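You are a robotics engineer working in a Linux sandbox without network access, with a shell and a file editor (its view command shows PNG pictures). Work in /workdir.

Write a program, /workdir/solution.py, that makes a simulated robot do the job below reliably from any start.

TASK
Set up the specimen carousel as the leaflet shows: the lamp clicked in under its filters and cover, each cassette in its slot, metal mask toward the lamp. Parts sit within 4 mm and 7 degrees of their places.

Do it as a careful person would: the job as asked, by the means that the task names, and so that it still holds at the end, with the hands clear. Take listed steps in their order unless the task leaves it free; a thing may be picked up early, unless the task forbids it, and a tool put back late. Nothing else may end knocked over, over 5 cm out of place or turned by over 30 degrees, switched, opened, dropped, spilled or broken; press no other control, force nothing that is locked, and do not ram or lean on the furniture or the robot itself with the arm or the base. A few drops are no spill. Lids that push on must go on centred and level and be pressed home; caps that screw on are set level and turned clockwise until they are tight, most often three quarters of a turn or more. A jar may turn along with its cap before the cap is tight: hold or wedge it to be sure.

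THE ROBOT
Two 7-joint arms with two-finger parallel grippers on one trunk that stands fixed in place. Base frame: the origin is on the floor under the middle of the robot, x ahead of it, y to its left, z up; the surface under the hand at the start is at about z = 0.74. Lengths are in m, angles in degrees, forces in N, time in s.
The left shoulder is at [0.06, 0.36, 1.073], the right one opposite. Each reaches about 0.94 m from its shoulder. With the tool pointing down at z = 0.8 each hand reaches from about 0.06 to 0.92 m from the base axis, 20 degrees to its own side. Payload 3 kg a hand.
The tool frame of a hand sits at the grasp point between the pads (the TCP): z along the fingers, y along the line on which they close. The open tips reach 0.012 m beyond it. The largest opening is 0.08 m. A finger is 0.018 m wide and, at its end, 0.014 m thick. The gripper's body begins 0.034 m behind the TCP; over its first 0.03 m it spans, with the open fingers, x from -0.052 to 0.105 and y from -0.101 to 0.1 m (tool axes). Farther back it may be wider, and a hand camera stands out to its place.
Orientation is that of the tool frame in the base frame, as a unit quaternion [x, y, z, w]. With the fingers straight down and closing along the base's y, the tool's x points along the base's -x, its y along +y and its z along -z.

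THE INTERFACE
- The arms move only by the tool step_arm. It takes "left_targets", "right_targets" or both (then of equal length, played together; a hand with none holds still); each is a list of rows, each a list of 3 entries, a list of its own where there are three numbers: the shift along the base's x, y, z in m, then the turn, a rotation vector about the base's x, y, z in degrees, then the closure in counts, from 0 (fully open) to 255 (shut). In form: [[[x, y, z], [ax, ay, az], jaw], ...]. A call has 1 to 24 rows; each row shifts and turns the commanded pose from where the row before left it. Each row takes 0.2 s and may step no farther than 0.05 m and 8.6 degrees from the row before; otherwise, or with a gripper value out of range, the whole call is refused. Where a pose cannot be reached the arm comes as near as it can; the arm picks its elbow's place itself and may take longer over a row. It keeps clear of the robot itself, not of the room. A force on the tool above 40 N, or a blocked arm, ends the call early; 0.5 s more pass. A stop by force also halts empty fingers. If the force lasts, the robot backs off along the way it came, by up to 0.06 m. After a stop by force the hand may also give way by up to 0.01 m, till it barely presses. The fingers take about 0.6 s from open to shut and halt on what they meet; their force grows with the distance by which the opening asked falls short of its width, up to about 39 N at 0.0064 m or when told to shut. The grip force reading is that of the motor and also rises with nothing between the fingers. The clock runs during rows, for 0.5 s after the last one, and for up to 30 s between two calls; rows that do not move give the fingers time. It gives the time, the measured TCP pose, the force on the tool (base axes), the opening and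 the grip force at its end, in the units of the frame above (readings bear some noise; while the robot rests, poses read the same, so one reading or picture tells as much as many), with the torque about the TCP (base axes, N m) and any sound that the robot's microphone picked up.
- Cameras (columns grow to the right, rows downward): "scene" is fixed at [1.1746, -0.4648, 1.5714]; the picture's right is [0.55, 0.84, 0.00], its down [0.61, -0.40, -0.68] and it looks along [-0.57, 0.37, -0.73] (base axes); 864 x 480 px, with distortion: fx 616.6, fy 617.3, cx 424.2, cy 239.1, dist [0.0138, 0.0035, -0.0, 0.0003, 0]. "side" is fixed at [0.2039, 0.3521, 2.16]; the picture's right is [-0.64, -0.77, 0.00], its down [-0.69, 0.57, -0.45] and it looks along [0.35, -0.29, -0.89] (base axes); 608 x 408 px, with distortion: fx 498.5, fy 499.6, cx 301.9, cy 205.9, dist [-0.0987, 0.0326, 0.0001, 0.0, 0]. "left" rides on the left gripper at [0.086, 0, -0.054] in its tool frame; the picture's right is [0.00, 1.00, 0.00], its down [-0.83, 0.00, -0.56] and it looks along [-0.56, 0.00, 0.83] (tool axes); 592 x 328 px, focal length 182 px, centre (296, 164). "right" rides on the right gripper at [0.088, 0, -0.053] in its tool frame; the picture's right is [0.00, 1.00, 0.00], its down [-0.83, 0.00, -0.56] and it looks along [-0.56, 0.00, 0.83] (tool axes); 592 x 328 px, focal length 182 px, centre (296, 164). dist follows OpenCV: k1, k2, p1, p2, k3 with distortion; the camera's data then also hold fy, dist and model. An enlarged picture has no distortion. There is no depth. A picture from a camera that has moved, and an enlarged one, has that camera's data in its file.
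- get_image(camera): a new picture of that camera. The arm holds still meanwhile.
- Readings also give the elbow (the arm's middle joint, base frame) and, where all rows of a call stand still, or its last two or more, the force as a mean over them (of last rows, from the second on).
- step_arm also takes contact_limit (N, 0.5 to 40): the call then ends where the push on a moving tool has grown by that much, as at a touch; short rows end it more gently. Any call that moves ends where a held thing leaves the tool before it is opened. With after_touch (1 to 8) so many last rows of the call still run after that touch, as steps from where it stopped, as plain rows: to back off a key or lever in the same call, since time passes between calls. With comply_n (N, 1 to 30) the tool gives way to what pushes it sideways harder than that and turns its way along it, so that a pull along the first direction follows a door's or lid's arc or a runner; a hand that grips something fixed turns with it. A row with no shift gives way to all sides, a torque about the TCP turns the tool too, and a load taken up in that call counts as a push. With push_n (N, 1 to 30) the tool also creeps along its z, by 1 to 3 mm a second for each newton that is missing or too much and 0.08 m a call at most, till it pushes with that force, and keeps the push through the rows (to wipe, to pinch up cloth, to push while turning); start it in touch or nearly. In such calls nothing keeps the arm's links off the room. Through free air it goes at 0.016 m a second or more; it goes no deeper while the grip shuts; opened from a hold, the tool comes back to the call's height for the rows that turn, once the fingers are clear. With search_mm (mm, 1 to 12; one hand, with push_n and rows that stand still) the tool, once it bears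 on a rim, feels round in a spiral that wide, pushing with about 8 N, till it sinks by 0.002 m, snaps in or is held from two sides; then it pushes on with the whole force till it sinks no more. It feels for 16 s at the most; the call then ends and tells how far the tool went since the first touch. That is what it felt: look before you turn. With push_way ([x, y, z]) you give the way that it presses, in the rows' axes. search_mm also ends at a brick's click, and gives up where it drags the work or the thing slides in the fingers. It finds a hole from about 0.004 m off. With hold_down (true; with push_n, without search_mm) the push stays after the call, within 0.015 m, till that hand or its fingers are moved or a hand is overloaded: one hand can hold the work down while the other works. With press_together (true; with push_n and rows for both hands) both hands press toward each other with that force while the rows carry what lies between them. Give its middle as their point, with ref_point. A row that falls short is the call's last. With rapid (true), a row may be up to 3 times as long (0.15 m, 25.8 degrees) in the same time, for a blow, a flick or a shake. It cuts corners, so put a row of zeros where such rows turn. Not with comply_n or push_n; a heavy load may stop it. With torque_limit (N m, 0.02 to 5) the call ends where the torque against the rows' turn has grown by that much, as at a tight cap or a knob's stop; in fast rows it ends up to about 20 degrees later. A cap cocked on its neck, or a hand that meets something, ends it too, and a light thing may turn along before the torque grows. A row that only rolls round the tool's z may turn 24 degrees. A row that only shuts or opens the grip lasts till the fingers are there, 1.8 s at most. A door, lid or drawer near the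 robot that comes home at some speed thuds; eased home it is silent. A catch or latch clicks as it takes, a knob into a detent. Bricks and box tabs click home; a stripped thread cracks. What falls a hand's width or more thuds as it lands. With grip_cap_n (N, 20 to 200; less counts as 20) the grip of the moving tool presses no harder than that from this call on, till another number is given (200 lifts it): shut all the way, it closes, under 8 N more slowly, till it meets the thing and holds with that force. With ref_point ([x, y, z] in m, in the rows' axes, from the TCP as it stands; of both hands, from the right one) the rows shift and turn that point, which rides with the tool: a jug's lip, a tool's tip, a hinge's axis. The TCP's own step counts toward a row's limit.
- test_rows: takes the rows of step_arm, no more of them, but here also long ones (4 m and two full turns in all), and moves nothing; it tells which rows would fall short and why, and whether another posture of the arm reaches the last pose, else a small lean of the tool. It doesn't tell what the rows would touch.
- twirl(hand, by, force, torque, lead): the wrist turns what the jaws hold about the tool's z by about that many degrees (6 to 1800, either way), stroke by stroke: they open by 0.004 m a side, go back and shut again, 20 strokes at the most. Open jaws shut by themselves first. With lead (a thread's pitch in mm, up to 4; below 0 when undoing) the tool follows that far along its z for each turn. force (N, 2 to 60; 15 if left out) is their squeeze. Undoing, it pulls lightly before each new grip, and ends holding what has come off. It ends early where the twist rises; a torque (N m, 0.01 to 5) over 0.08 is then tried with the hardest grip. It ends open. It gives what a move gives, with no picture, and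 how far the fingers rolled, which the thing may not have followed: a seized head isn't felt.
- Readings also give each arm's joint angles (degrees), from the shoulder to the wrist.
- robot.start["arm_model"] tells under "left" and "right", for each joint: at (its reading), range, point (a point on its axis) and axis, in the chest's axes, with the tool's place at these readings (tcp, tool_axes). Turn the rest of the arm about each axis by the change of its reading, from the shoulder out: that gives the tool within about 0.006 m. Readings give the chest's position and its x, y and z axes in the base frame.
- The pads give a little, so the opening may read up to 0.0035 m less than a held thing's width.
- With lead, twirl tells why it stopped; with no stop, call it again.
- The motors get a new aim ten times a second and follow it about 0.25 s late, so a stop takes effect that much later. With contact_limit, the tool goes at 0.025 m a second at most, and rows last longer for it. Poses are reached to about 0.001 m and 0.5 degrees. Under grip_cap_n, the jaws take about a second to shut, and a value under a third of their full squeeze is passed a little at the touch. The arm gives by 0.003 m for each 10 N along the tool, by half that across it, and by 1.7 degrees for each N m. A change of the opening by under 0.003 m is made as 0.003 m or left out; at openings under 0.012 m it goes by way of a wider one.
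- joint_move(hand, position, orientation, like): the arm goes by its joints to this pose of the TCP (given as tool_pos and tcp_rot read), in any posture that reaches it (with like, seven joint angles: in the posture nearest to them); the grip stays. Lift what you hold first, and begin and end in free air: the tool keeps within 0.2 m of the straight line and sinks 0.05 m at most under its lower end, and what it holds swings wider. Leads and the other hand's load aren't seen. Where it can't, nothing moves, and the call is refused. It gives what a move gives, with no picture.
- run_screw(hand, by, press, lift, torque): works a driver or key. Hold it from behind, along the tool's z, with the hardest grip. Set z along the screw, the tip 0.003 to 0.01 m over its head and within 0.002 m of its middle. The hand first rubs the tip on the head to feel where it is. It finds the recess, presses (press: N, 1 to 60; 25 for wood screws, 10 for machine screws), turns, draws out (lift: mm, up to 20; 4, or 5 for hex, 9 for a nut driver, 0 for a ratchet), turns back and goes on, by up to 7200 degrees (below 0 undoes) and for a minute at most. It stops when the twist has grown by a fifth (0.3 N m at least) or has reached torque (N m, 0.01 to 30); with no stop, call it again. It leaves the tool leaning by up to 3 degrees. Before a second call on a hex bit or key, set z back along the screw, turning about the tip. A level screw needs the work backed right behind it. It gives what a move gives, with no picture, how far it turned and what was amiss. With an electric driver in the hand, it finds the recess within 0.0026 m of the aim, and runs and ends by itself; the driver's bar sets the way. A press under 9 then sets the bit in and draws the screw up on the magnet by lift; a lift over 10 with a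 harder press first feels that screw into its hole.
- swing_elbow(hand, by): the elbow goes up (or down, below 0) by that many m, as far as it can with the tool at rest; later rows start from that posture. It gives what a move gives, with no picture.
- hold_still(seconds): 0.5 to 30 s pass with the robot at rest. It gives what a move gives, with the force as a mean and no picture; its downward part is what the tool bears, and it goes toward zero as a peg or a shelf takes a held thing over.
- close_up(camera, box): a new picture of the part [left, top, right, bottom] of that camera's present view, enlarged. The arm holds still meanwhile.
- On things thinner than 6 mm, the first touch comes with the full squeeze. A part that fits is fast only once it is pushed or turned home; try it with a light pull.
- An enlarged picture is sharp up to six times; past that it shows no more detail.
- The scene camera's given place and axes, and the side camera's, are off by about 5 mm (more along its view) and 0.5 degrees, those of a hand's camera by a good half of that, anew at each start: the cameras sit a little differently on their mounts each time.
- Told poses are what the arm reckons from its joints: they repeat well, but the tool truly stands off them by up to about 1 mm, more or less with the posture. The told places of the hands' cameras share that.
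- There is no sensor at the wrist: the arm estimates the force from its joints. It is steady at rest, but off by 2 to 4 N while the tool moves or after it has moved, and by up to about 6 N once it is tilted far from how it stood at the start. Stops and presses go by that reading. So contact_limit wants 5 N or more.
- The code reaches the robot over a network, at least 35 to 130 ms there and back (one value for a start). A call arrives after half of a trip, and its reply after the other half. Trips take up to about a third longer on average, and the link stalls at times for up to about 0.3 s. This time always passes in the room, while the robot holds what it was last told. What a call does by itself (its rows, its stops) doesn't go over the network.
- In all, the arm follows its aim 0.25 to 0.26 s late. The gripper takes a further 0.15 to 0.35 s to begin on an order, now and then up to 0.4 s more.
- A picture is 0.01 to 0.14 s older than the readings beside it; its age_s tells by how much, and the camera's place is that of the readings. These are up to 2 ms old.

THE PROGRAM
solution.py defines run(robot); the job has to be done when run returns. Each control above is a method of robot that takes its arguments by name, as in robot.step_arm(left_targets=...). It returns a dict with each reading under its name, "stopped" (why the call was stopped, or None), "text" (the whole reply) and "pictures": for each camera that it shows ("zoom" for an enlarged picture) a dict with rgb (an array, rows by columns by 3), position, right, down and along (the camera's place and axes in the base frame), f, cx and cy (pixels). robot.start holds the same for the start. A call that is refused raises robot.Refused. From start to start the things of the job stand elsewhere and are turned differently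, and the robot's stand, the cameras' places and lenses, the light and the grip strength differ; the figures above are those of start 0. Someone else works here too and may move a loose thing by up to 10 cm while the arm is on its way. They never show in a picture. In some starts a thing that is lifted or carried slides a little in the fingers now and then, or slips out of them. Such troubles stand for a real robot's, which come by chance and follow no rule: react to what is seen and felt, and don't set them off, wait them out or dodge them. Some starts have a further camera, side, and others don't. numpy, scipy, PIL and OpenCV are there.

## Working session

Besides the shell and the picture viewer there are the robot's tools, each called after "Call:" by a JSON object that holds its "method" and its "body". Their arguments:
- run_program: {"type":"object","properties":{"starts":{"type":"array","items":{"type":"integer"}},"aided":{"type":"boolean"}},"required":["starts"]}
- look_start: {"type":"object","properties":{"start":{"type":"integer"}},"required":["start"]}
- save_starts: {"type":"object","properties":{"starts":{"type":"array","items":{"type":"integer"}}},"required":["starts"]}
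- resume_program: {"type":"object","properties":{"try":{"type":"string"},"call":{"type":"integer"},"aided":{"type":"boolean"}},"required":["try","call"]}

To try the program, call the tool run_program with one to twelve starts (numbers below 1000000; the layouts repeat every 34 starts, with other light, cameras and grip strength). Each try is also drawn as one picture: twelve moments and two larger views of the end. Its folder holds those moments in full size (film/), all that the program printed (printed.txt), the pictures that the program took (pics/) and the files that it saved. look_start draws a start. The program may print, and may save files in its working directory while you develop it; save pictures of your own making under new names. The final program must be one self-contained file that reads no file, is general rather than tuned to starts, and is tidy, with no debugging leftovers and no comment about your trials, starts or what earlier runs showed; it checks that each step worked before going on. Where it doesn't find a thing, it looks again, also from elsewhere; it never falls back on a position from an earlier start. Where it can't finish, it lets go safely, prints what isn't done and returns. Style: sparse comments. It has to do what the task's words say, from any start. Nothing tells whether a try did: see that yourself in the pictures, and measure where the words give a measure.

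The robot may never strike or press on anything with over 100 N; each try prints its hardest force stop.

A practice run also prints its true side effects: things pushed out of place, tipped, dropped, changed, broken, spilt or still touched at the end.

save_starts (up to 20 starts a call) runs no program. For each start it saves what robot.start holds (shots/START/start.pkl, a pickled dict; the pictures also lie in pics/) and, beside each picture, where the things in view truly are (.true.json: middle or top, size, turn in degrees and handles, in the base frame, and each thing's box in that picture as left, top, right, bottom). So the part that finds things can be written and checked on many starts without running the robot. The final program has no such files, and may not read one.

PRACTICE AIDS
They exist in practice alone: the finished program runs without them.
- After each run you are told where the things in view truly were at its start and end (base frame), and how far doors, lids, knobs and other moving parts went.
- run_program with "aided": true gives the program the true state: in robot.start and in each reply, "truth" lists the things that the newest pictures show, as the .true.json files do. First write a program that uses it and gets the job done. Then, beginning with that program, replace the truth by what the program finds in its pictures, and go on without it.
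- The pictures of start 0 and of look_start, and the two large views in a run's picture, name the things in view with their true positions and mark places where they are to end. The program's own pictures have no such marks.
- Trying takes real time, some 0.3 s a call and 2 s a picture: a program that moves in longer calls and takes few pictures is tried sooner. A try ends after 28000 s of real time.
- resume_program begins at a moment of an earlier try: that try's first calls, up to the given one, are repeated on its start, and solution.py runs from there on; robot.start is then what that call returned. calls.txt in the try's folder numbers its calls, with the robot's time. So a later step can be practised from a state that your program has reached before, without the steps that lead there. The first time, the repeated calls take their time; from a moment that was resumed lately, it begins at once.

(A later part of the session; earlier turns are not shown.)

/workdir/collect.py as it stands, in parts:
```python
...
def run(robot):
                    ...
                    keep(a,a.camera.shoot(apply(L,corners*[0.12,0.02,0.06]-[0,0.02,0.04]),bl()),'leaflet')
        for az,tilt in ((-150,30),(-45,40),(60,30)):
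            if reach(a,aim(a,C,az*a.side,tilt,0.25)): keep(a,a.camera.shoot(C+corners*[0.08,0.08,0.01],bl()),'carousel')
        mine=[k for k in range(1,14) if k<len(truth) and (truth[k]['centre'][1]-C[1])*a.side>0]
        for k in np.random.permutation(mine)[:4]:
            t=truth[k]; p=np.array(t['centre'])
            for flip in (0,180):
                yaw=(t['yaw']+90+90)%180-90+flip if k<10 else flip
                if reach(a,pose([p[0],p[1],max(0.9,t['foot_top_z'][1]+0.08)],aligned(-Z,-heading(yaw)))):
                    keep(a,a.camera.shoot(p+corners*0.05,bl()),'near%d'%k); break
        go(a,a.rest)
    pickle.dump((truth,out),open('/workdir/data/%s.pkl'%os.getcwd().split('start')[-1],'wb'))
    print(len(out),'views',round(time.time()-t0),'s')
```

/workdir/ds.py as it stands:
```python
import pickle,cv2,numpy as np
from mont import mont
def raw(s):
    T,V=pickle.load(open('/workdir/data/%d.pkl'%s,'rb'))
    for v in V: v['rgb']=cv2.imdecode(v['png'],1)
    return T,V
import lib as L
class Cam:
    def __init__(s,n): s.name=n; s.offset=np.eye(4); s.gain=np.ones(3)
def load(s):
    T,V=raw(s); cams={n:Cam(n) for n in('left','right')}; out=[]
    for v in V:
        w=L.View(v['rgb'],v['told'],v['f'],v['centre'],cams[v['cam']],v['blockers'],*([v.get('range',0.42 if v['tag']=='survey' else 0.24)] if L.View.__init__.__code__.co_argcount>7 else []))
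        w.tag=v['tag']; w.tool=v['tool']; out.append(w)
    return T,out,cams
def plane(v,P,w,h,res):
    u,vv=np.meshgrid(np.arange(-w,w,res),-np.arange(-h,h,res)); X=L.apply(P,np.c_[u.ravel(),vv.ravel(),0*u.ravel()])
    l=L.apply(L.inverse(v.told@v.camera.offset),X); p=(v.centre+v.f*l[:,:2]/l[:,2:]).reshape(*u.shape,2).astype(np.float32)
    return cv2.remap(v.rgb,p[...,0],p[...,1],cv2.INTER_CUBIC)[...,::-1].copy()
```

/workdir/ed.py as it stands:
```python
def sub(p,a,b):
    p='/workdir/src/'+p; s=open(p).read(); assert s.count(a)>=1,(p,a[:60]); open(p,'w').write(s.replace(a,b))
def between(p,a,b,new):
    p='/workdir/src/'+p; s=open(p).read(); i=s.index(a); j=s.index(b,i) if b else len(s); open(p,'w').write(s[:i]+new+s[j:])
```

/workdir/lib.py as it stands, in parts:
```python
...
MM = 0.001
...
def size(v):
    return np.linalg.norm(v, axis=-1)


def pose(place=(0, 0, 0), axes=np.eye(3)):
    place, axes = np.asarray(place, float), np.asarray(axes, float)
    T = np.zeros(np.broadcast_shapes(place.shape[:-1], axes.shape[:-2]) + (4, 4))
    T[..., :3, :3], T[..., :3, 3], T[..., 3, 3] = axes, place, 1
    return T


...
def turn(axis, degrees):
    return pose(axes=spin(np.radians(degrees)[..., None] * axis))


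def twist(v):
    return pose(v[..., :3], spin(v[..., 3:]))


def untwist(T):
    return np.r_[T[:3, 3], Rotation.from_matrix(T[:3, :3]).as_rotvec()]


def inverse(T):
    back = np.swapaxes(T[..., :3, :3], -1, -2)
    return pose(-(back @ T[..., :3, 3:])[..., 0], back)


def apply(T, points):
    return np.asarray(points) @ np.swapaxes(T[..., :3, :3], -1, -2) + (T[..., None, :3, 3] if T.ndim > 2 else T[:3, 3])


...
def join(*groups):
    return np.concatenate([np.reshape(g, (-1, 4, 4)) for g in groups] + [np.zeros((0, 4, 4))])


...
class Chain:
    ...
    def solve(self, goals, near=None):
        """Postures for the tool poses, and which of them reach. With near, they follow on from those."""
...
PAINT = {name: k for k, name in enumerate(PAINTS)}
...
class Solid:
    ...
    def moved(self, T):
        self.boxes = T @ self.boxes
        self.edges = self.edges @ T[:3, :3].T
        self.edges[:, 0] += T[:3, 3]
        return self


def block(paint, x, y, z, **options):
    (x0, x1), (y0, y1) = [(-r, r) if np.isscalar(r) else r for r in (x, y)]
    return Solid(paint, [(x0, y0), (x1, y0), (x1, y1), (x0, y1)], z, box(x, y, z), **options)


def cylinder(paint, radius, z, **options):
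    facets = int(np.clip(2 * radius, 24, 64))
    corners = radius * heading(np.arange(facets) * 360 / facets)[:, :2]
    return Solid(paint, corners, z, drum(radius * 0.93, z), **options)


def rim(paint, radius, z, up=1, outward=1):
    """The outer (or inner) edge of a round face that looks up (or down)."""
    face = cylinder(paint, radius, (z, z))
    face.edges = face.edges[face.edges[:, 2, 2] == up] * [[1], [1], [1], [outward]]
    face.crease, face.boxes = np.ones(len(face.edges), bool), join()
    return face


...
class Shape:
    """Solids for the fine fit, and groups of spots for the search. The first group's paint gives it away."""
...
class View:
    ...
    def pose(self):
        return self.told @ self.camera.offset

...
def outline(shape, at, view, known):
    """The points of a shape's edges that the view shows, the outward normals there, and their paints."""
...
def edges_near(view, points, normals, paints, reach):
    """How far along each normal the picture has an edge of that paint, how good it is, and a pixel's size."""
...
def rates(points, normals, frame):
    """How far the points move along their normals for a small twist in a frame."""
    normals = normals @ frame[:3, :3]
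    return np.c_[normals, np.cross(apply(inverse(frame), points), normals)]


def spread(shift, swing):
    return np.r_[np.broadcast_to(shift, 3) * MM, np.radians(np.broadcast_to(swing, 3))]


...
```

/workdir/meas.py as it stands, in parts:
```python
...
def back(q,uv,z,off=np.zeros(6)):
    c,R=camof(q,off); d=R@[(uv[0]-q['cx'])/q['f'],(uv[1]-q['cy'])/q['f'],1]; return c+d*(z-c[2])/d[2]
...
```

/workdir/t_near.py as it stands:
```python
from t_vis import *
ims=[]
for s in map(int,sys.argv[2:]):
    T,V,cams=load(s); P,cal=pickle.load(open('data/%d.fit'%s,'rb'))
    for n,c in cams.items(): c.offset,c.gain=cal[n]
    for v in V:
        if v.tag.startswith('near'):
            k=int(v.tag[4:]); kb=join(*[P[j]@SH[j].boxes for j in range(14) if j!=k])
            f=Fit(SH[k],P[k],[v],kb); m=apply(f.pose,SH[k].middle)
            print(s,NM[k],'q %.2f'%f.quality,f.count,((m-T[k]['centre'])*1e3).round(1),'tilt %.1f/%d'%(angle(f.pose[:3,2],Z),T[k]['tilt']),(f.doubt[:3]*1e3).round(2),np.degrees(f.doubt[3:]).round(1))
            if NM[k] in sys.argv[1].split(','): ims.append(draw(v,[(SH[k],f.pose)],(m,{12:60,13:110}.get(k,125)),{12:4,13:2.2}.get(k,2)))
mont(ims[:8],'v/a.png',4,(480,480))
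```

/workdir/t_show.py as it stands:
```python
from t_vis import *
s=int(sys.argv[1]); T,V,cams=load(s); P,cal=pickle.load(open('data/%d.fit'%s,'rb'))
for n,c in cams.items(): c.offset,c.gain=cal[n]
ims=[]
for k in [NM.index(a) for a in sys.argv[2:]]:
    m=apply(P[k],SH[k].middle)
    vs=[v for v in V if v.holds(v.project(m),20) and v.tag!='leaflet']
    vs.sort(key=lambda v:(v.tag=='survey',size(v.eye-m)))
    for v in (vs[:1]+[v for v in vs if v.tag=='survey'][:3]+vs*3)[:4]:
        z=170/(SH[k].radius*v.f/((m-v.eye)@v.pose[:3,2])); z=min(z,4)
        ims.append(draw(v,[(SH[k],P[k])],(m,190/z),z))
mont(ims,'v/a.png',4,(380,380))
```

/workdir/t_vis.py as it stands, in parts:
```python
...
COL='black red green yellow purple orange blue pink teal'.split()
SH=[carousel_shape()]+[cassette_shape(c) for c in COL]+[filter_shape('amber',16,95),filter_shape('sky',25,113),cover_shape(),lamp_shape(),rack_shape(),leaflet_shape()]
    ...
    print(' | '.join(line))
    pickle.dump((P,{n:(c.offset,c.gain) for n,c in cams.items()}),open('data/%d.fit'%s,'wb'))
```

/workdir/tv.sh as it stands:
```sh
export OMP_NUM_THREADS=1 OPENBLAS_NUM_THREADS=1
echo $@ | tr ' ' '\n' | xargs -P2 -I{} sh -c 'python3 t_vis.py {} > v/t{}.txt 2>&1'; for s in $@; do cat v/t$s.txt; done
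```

View /workdir/v/a.png

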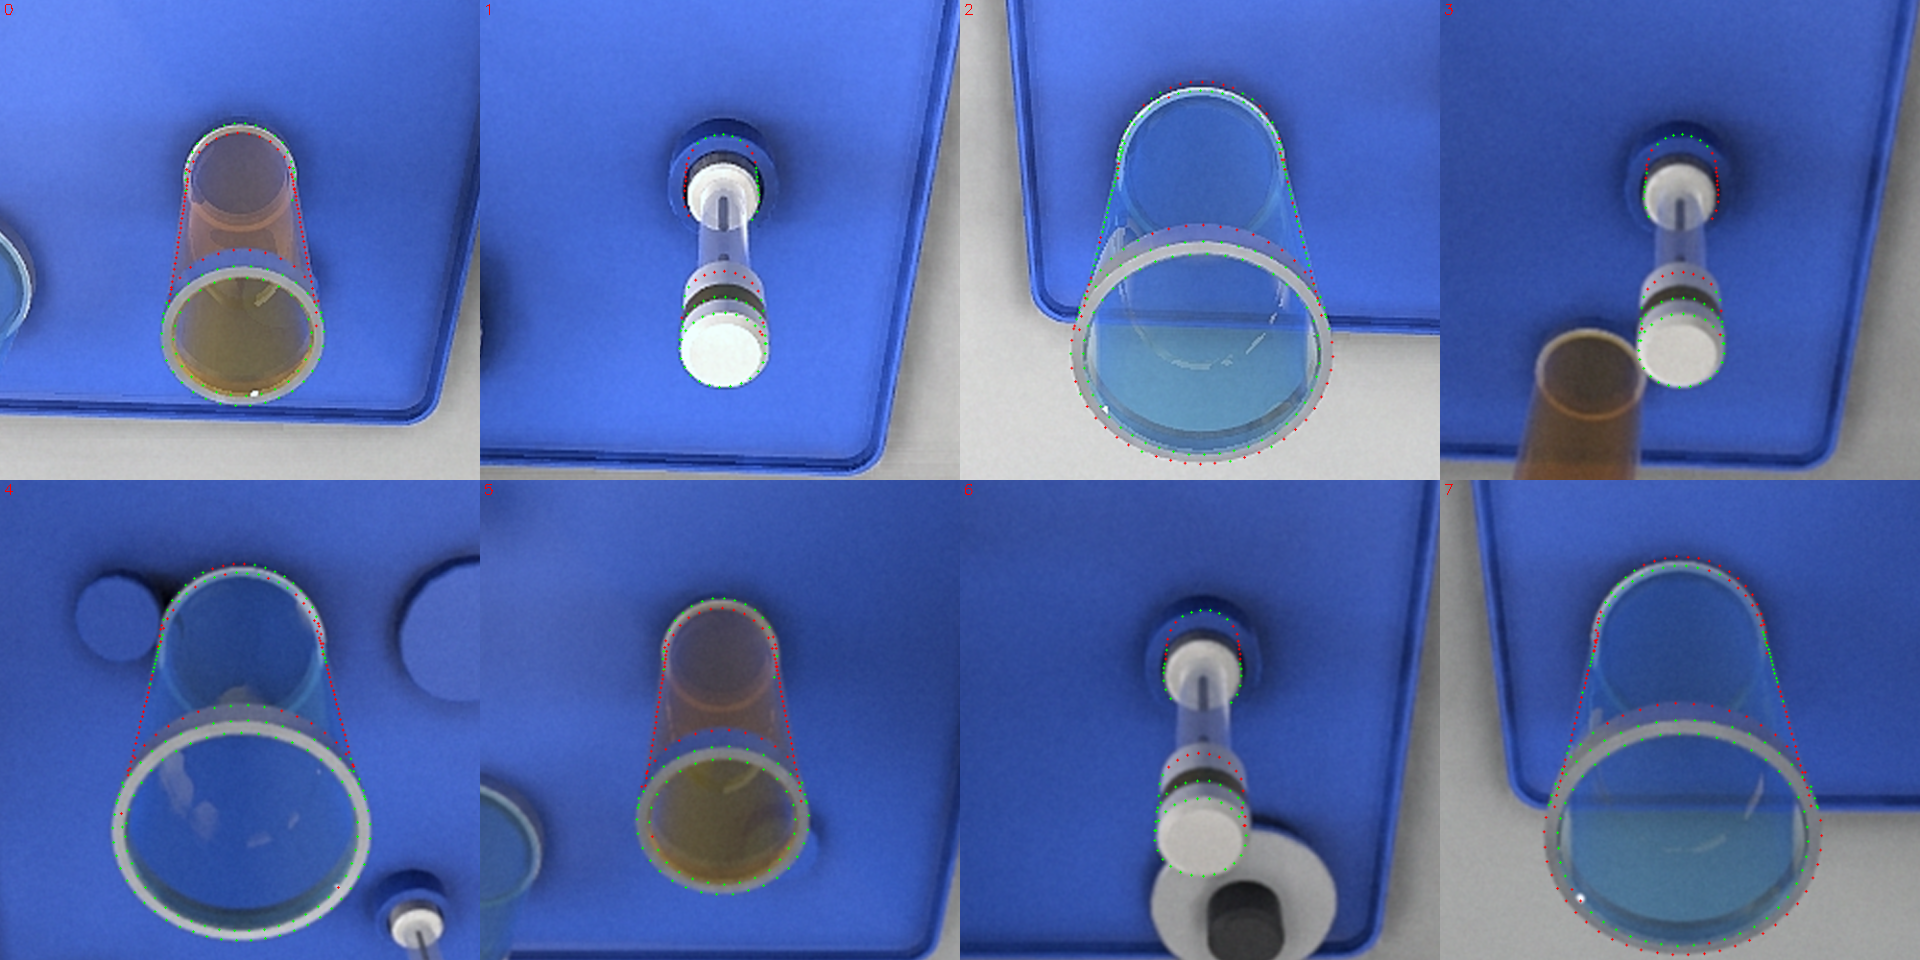

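```bash
cd /workdir
cat > t_dims.py <<'EOF'
from t_vis import *
import scipy.linalg as sl
def cas(d,c): return [block("metal",d['t'],d['fw'],(d['f0'],19)),block("metal",d['t'],d['w'],(d['z0'],d['z1'])),block(c,(d['t'],d['st']),d['sw'],(d['s0'],d['s1'])),block(c,(-d['st'],-d['t']),d['sw'],(d['s0'],d['s1'])),block("metal",(d['t'],d['mt']),d['mw'],(d['m0'],d['m1'])),block(c,d['tt'],d['tw'],(d['t0'],d['t1']))]
def car(d):
    return [block("black",d['st'],d['sw'],(d['z0'],d['z1'])).moved(turn(Z,20+40*k)@pose((d['R']*MM,0,0))) for k in range(9)]+[cylinder("metal",d['r'],(d['d0'],d['z0']),spacing=8),cylinder("white",d['sr'],(42,d['sz'])),cylinder("metal",d['pr'],(34,d['pz']))]
def tube(d,c): return [cylinder(c,d['g'],(d['b1'],d['t0'])),cylinder("metal",d['rb'],(d['b0'],d['b1'])),cylinder("metal",d['r'],(d['t0'],d['h'])),rim("white",d['r'],d['h']),rim("white",d['ri'],d['h'],1,-1),rim("white",d['rb'],d['b1'])]
def lamp(d): return [cylinder("white",d['rb'],(d['b0'],d['b1'])),cylinder("white",d['r'],(d['c0'],d['h'])),cylinder("white",d['r2'],(d['e0'],d['e1'])),rim("white",d['rt'],d['h']),rim("white",d['rb2'],d['b1'])]
def cover(d): return [cylinder("metal",d['p'],(0,8)),cylinder("metal",d['r'],(d['d0'],d['d1'])),cylinder("black",d['k'],(d['d1'],d['h']))]
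D=dict(cas=dict(t=3,fw=15,f0=0,w=19,z0=19,z1=97,st=4,sw=17,s0=22,s1=96,mt=5.5,mw=19,m0=46.5,m1=70.5,tt=6,tw=13,t0=96,t1=112),
 car=dict(st=6.5,sw=19,z0=34,z1=50,R=76,r=93.5,d0=28,sr=12.5,sz=58,pr=20.7,pz=42),
 narrow=dict(g=15,b0=0,b1=5,t0=88,h=95,r=16,ri=13.6,rb=16),wide=dict(g=24,b0=0,b1=5,t0=106,h=113,r=25,ri=22.6,rb=25),
 lamp=dict(rb=9,b0=14,b1=22,r=7.5,c0=86,h=92,r2=7.5,e0=72,e1=80,rt=7,rb2=8.5),cover=dict(p=21.5,r=27,d0=8,d1=12,k=11,h=28))
KIND=['car']+['cas']*9+['narrow','wide','cover','lamp']
def solids(k,d): return car(d) if k==0 else cas(d,COL[k-1]) if k<10 else tube(d,'amber') if k==10 else tube(d,'sky') if k==11 else cover(d) if k==12 else lamp(d)
def shape(k,d): return Shape(solids(k,d),SH[k].groups,SH[k].rests,SH[k].height/MM)
keys=[(a,b) for a in D for b in D[a]]; D0={a:dict(D[a]) for a in D}; ND=len(keys); NB=4
bcls=lambda p:np.select([p==PAINT['metal'],p==PAINT['white'],p==PAINT['black']],[0,1,2],3)
sets=[]
for s in map(int,sys.argv[1:]):
    T,V,cams=load(s); P,cal=pickle.load(open('data/%d.fit'%s,'rb'))
    for n,c in cams.items(): c.offset,c.gain=cal[n]
    V=[v for v in V if v.tag!='leaflet']
    for k in range(10,14):
        if P[k][2,2]<0: P[k]=P[k]@SH[k].flips[1]
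        if T[k]['tilt']==0: P[k]=pose(np.r_[apply(P[k],SH[k].middle)[:2],T[k]['foot_top_z'][0]])
    ks=[k for k in range(14) if size(apply(P[k],SH[k].middle)-T[k]['centre'])<0.004]
    sets.append((T,V,list(cams.values()),P,ks,np.zeros((len(V),3))))
bias=np.zeros(NB)
for reach in (2e-3,1.5e-3,1.2e-3,1e-3,1e-3):
    sh={k:shape(k,D[KIND[k]]) for k in range(14)}; dP={}
    for k in range(14):
        d=D[KIND[k]]; dP[k]={}
        for b in d:
            for e in (1e-4,-1e-4):
                s2=np.concatenate([x.edges for x in solids(k,{**d,b:d[b]+e})])
                if len(s2)==len(sh[k].edges): dP[k][keys.index((KIND[k],b))]=(s2[:,0]-sh[k].edges[:,0])/e; break
    Hs=np.zeros((ND+NB,ND+NB)); gs=np.zeros(ND+NB); back=[]
    for T,V,cams,P,ks,slip in sets:
        n=ND+NB+12+3*len(V)+6*14; H=np.zeros((n,n)); g=np.zeros(n); o=ND+NB
        for k in ks:
            kb=join(*[P[j]@SH[j].boxes for j in range(14) if j!=k]); fr=pose(apply(P[k],sh[k].middle))
            tmp=sh[k].paints; sh[k].paints=np.arange(len(tmp))
            for iv,v in enumerate(V):
                p,nn,idx=outline(sh[k],P[k],v,kb)
                if len(p)<10: continue
                m,gd,gr=edges_near(v,p+slip[iv],nn,tmp[idx],reach); m=m-bias[bcls(tmp[idx])]*gr
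                J=np.zeros((len(p),n)); nl=nn@P[k][:3,:3]
                for j,dd in dP[k].items(): J[:,j]=(dd[idx]*nl).sum(1)
                J[np.arange(len(p)),ND+bcls(tmp[idx])]=gr
                ic=o+6*cams.index(v.camera); J[:,ic:ic+6]=-rates(p,nn,v.pose); J[:,o+12+3*iv:o+15+3*iv]=nn; ip=o+12+3*len(V)+6*k; J[:,ip:ip+6]=rates(p,nn,fr)
                w=gd/(gr+0.1e-3)**2/(1+(m/(0.25*reach+0.3*gr))**2)*0.3
                H+=J.T@(J*w[:,None]); g+=J.T@(w*m)
            sh[k].paints=tmp
        for ic,c in enumerate(cams): st=1/spread(3,0.4)**2; i=np.arange(6)+o+6*ic; H[i,i]+=st; g[i]-=st*untwist(c.offset)
        i=np.arange(3*len(V))+o+12; H[i,i]+=1/0.5e-3**2; g[i]-=slip.ravel()/0.5e-3**2
        for k in range(14):
            i=np.arange(6)+o+12+3*len(V)+6*k; up=k==0 or (k>=10 and T[k]['tilt']==0)
            st=1/(spread((5,5,0.1),(0.02,0.02,10)) if up else spread((1.5,1.5,0.7),5))**2; H[i,i]+=st
            if not up and k in ks: g[i[:3]]+=st[:3]*(T[k]['centre']-apply(P[k],sh[k].middle))
        A=np.linalg.solve(H[o:,o:],np.c_[H[o:,:o],g[o:]]); Hs+=H[:o,:o]-H[:o,o:]@A[:,:-1]; gs+=g[:o]-H[:o,o:]@A[:,-1]; back.append(A)
    st=np.r_[np.full(ND,1/0.7**2),np.full(NB,1/0.3**2)]
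    for a in (('cas','t1'),('cas','w'),('car','z1'),('narrow','h'),('wide','h'),('lamp','h'),('cover','h')): st[keys.index(a)]=1/0.1**2
    cur=np.r_[[D[a][b]-D0[a][b] for a,b in keys],bias]; Hs+=np.diag(st); x=np.linalg.solve(Hs,gs-st*cur); sd=np.sqrt(np.diag(np.linalg.inv(Hs)))
    for (a,b),e in zip(keys,x): D[a][b]+=e
    bias+=x[ND:]
    for (T,V,cams,P,ks,slip),A in zip(sets,back):
        y=A[:,-1]-A[:,:-1]@x
        for ic,c in enumerate(cams): c.offset=twist(untwist(c.offset)+y[6*ic:6*ic+6])
        slip+=y[12:12+3*len(V)].reshape(-1,3)
        for k in ks: fr=pose(apply(P[k],sh[k].middle)); P[k]=fr@twist(y[12+3*len(V)+6*k:][:6])@inverse(fr)@P[k]
for a in D: print(a,' '.join('%s=%.2f(%.2f)'%(b,D[a][b],sd[keys.index((a,b))]) for b in D[a]))
print('bias px',bias)
for T,V,cams,P,ks,slip in sets: print([np.r_[untwist(c.offset)[:3]*1e3,np.degrees(untwist(c.offset)[3:])] for c in cams],(slip.std(0)*1e3))
EOF
time python3 t_dims.py 0 1 2 9
```

```text
cas t=2.78(0.05) fw=15.56(0.05) f0=0.49(0.11) w=18.73(0.04) z0=19.24(0.13) z1=97.74(0.12) st=3.23(0.07) sw=16.91(0.04) s0=21.93(0.10) s1=96.58(0.11) mt=5.25(0.12) mw=18.75(0.06) m0=48.22(0.14) m1=71.61(0.13) tt=5.44(0.07) tw=12.80(0.05) t0=96.50(0.15) t1=111.82(0.08)
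car st=6.60(0.03) sw=19.05(0.04) z0=34.04(0.10) z1=49.97(0.07) R=76.06(0.03) r=93.35(0.08) d0=27.16(0.27) sr=12.46(0.09) sz=57.81(0.20) pr=20.30(0.10) pz=42.52(0.33)
narrow g=15.33(0.11) b0=4.04(0.43) b1=7.34(0.13) t0=86.93(0.19) h=95.07(0.07) r=16.56(0.04) ri=14.55(0.06) rb=16.55(0.06)
wide g=24.88(0.07) b0=1.49(0.54) b1=7.24(0.13) t0=105.00(0.18) h=113.08(0.07) r=25.50(0.05) ri=23.31(0.05) rb=25.47(0.06)
lamp rb=8.69(0.08) b0=13.31(0.24) b1=19.63(0.13) r=7.75(0.07) c0=85.88(0.19) h=91.85(0.08) r2=7.96(0.09) e0=70.93(0.22) e1=80.31(0.62) rt=7.53(0.09) rb2=8.85(0.07)
cover p=20.70(0.18) r=26.60(0.07) d0=10.57(0.18) d1=12.11(0.15) k=10.82(0.07) h=27.87(0.09)
bias px [ 0.06  0.28 -0.29 -0.09]
[array([-1.36,  0.22, -3.78, -0.14,  0.09, -0.21]), array([-0.6 ,  4.74, -0.82,  0.3 , -0.26, -0.06])] [0.26 0.18 0.26]
[array([ 2.12,  2.03,  3.92,  0.47, -0.08,  0.07]), array([-1.3 , -1.17,  9.01,  0.08, -0.13,  0.11])] [0.15 0.17 0.23]
[array([-1.35,  0.99,  2.69,  0.15,  0.12,  0.01]), array([-0.83,  0.04, -0.37,  0.06, -0.16,  0.1 ])] [0.37 0.21 0.21]
[array([-1.33,  0.76, -2.2 , -0.06, -0.07,  0.13]), array([-2.35,  0.34,  1.04,  0.12,  0.33, -0.18])] [0.33 0.2  0.12]
real	0m20.204s
user	0m28.955s
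sys	0m0.172s
```

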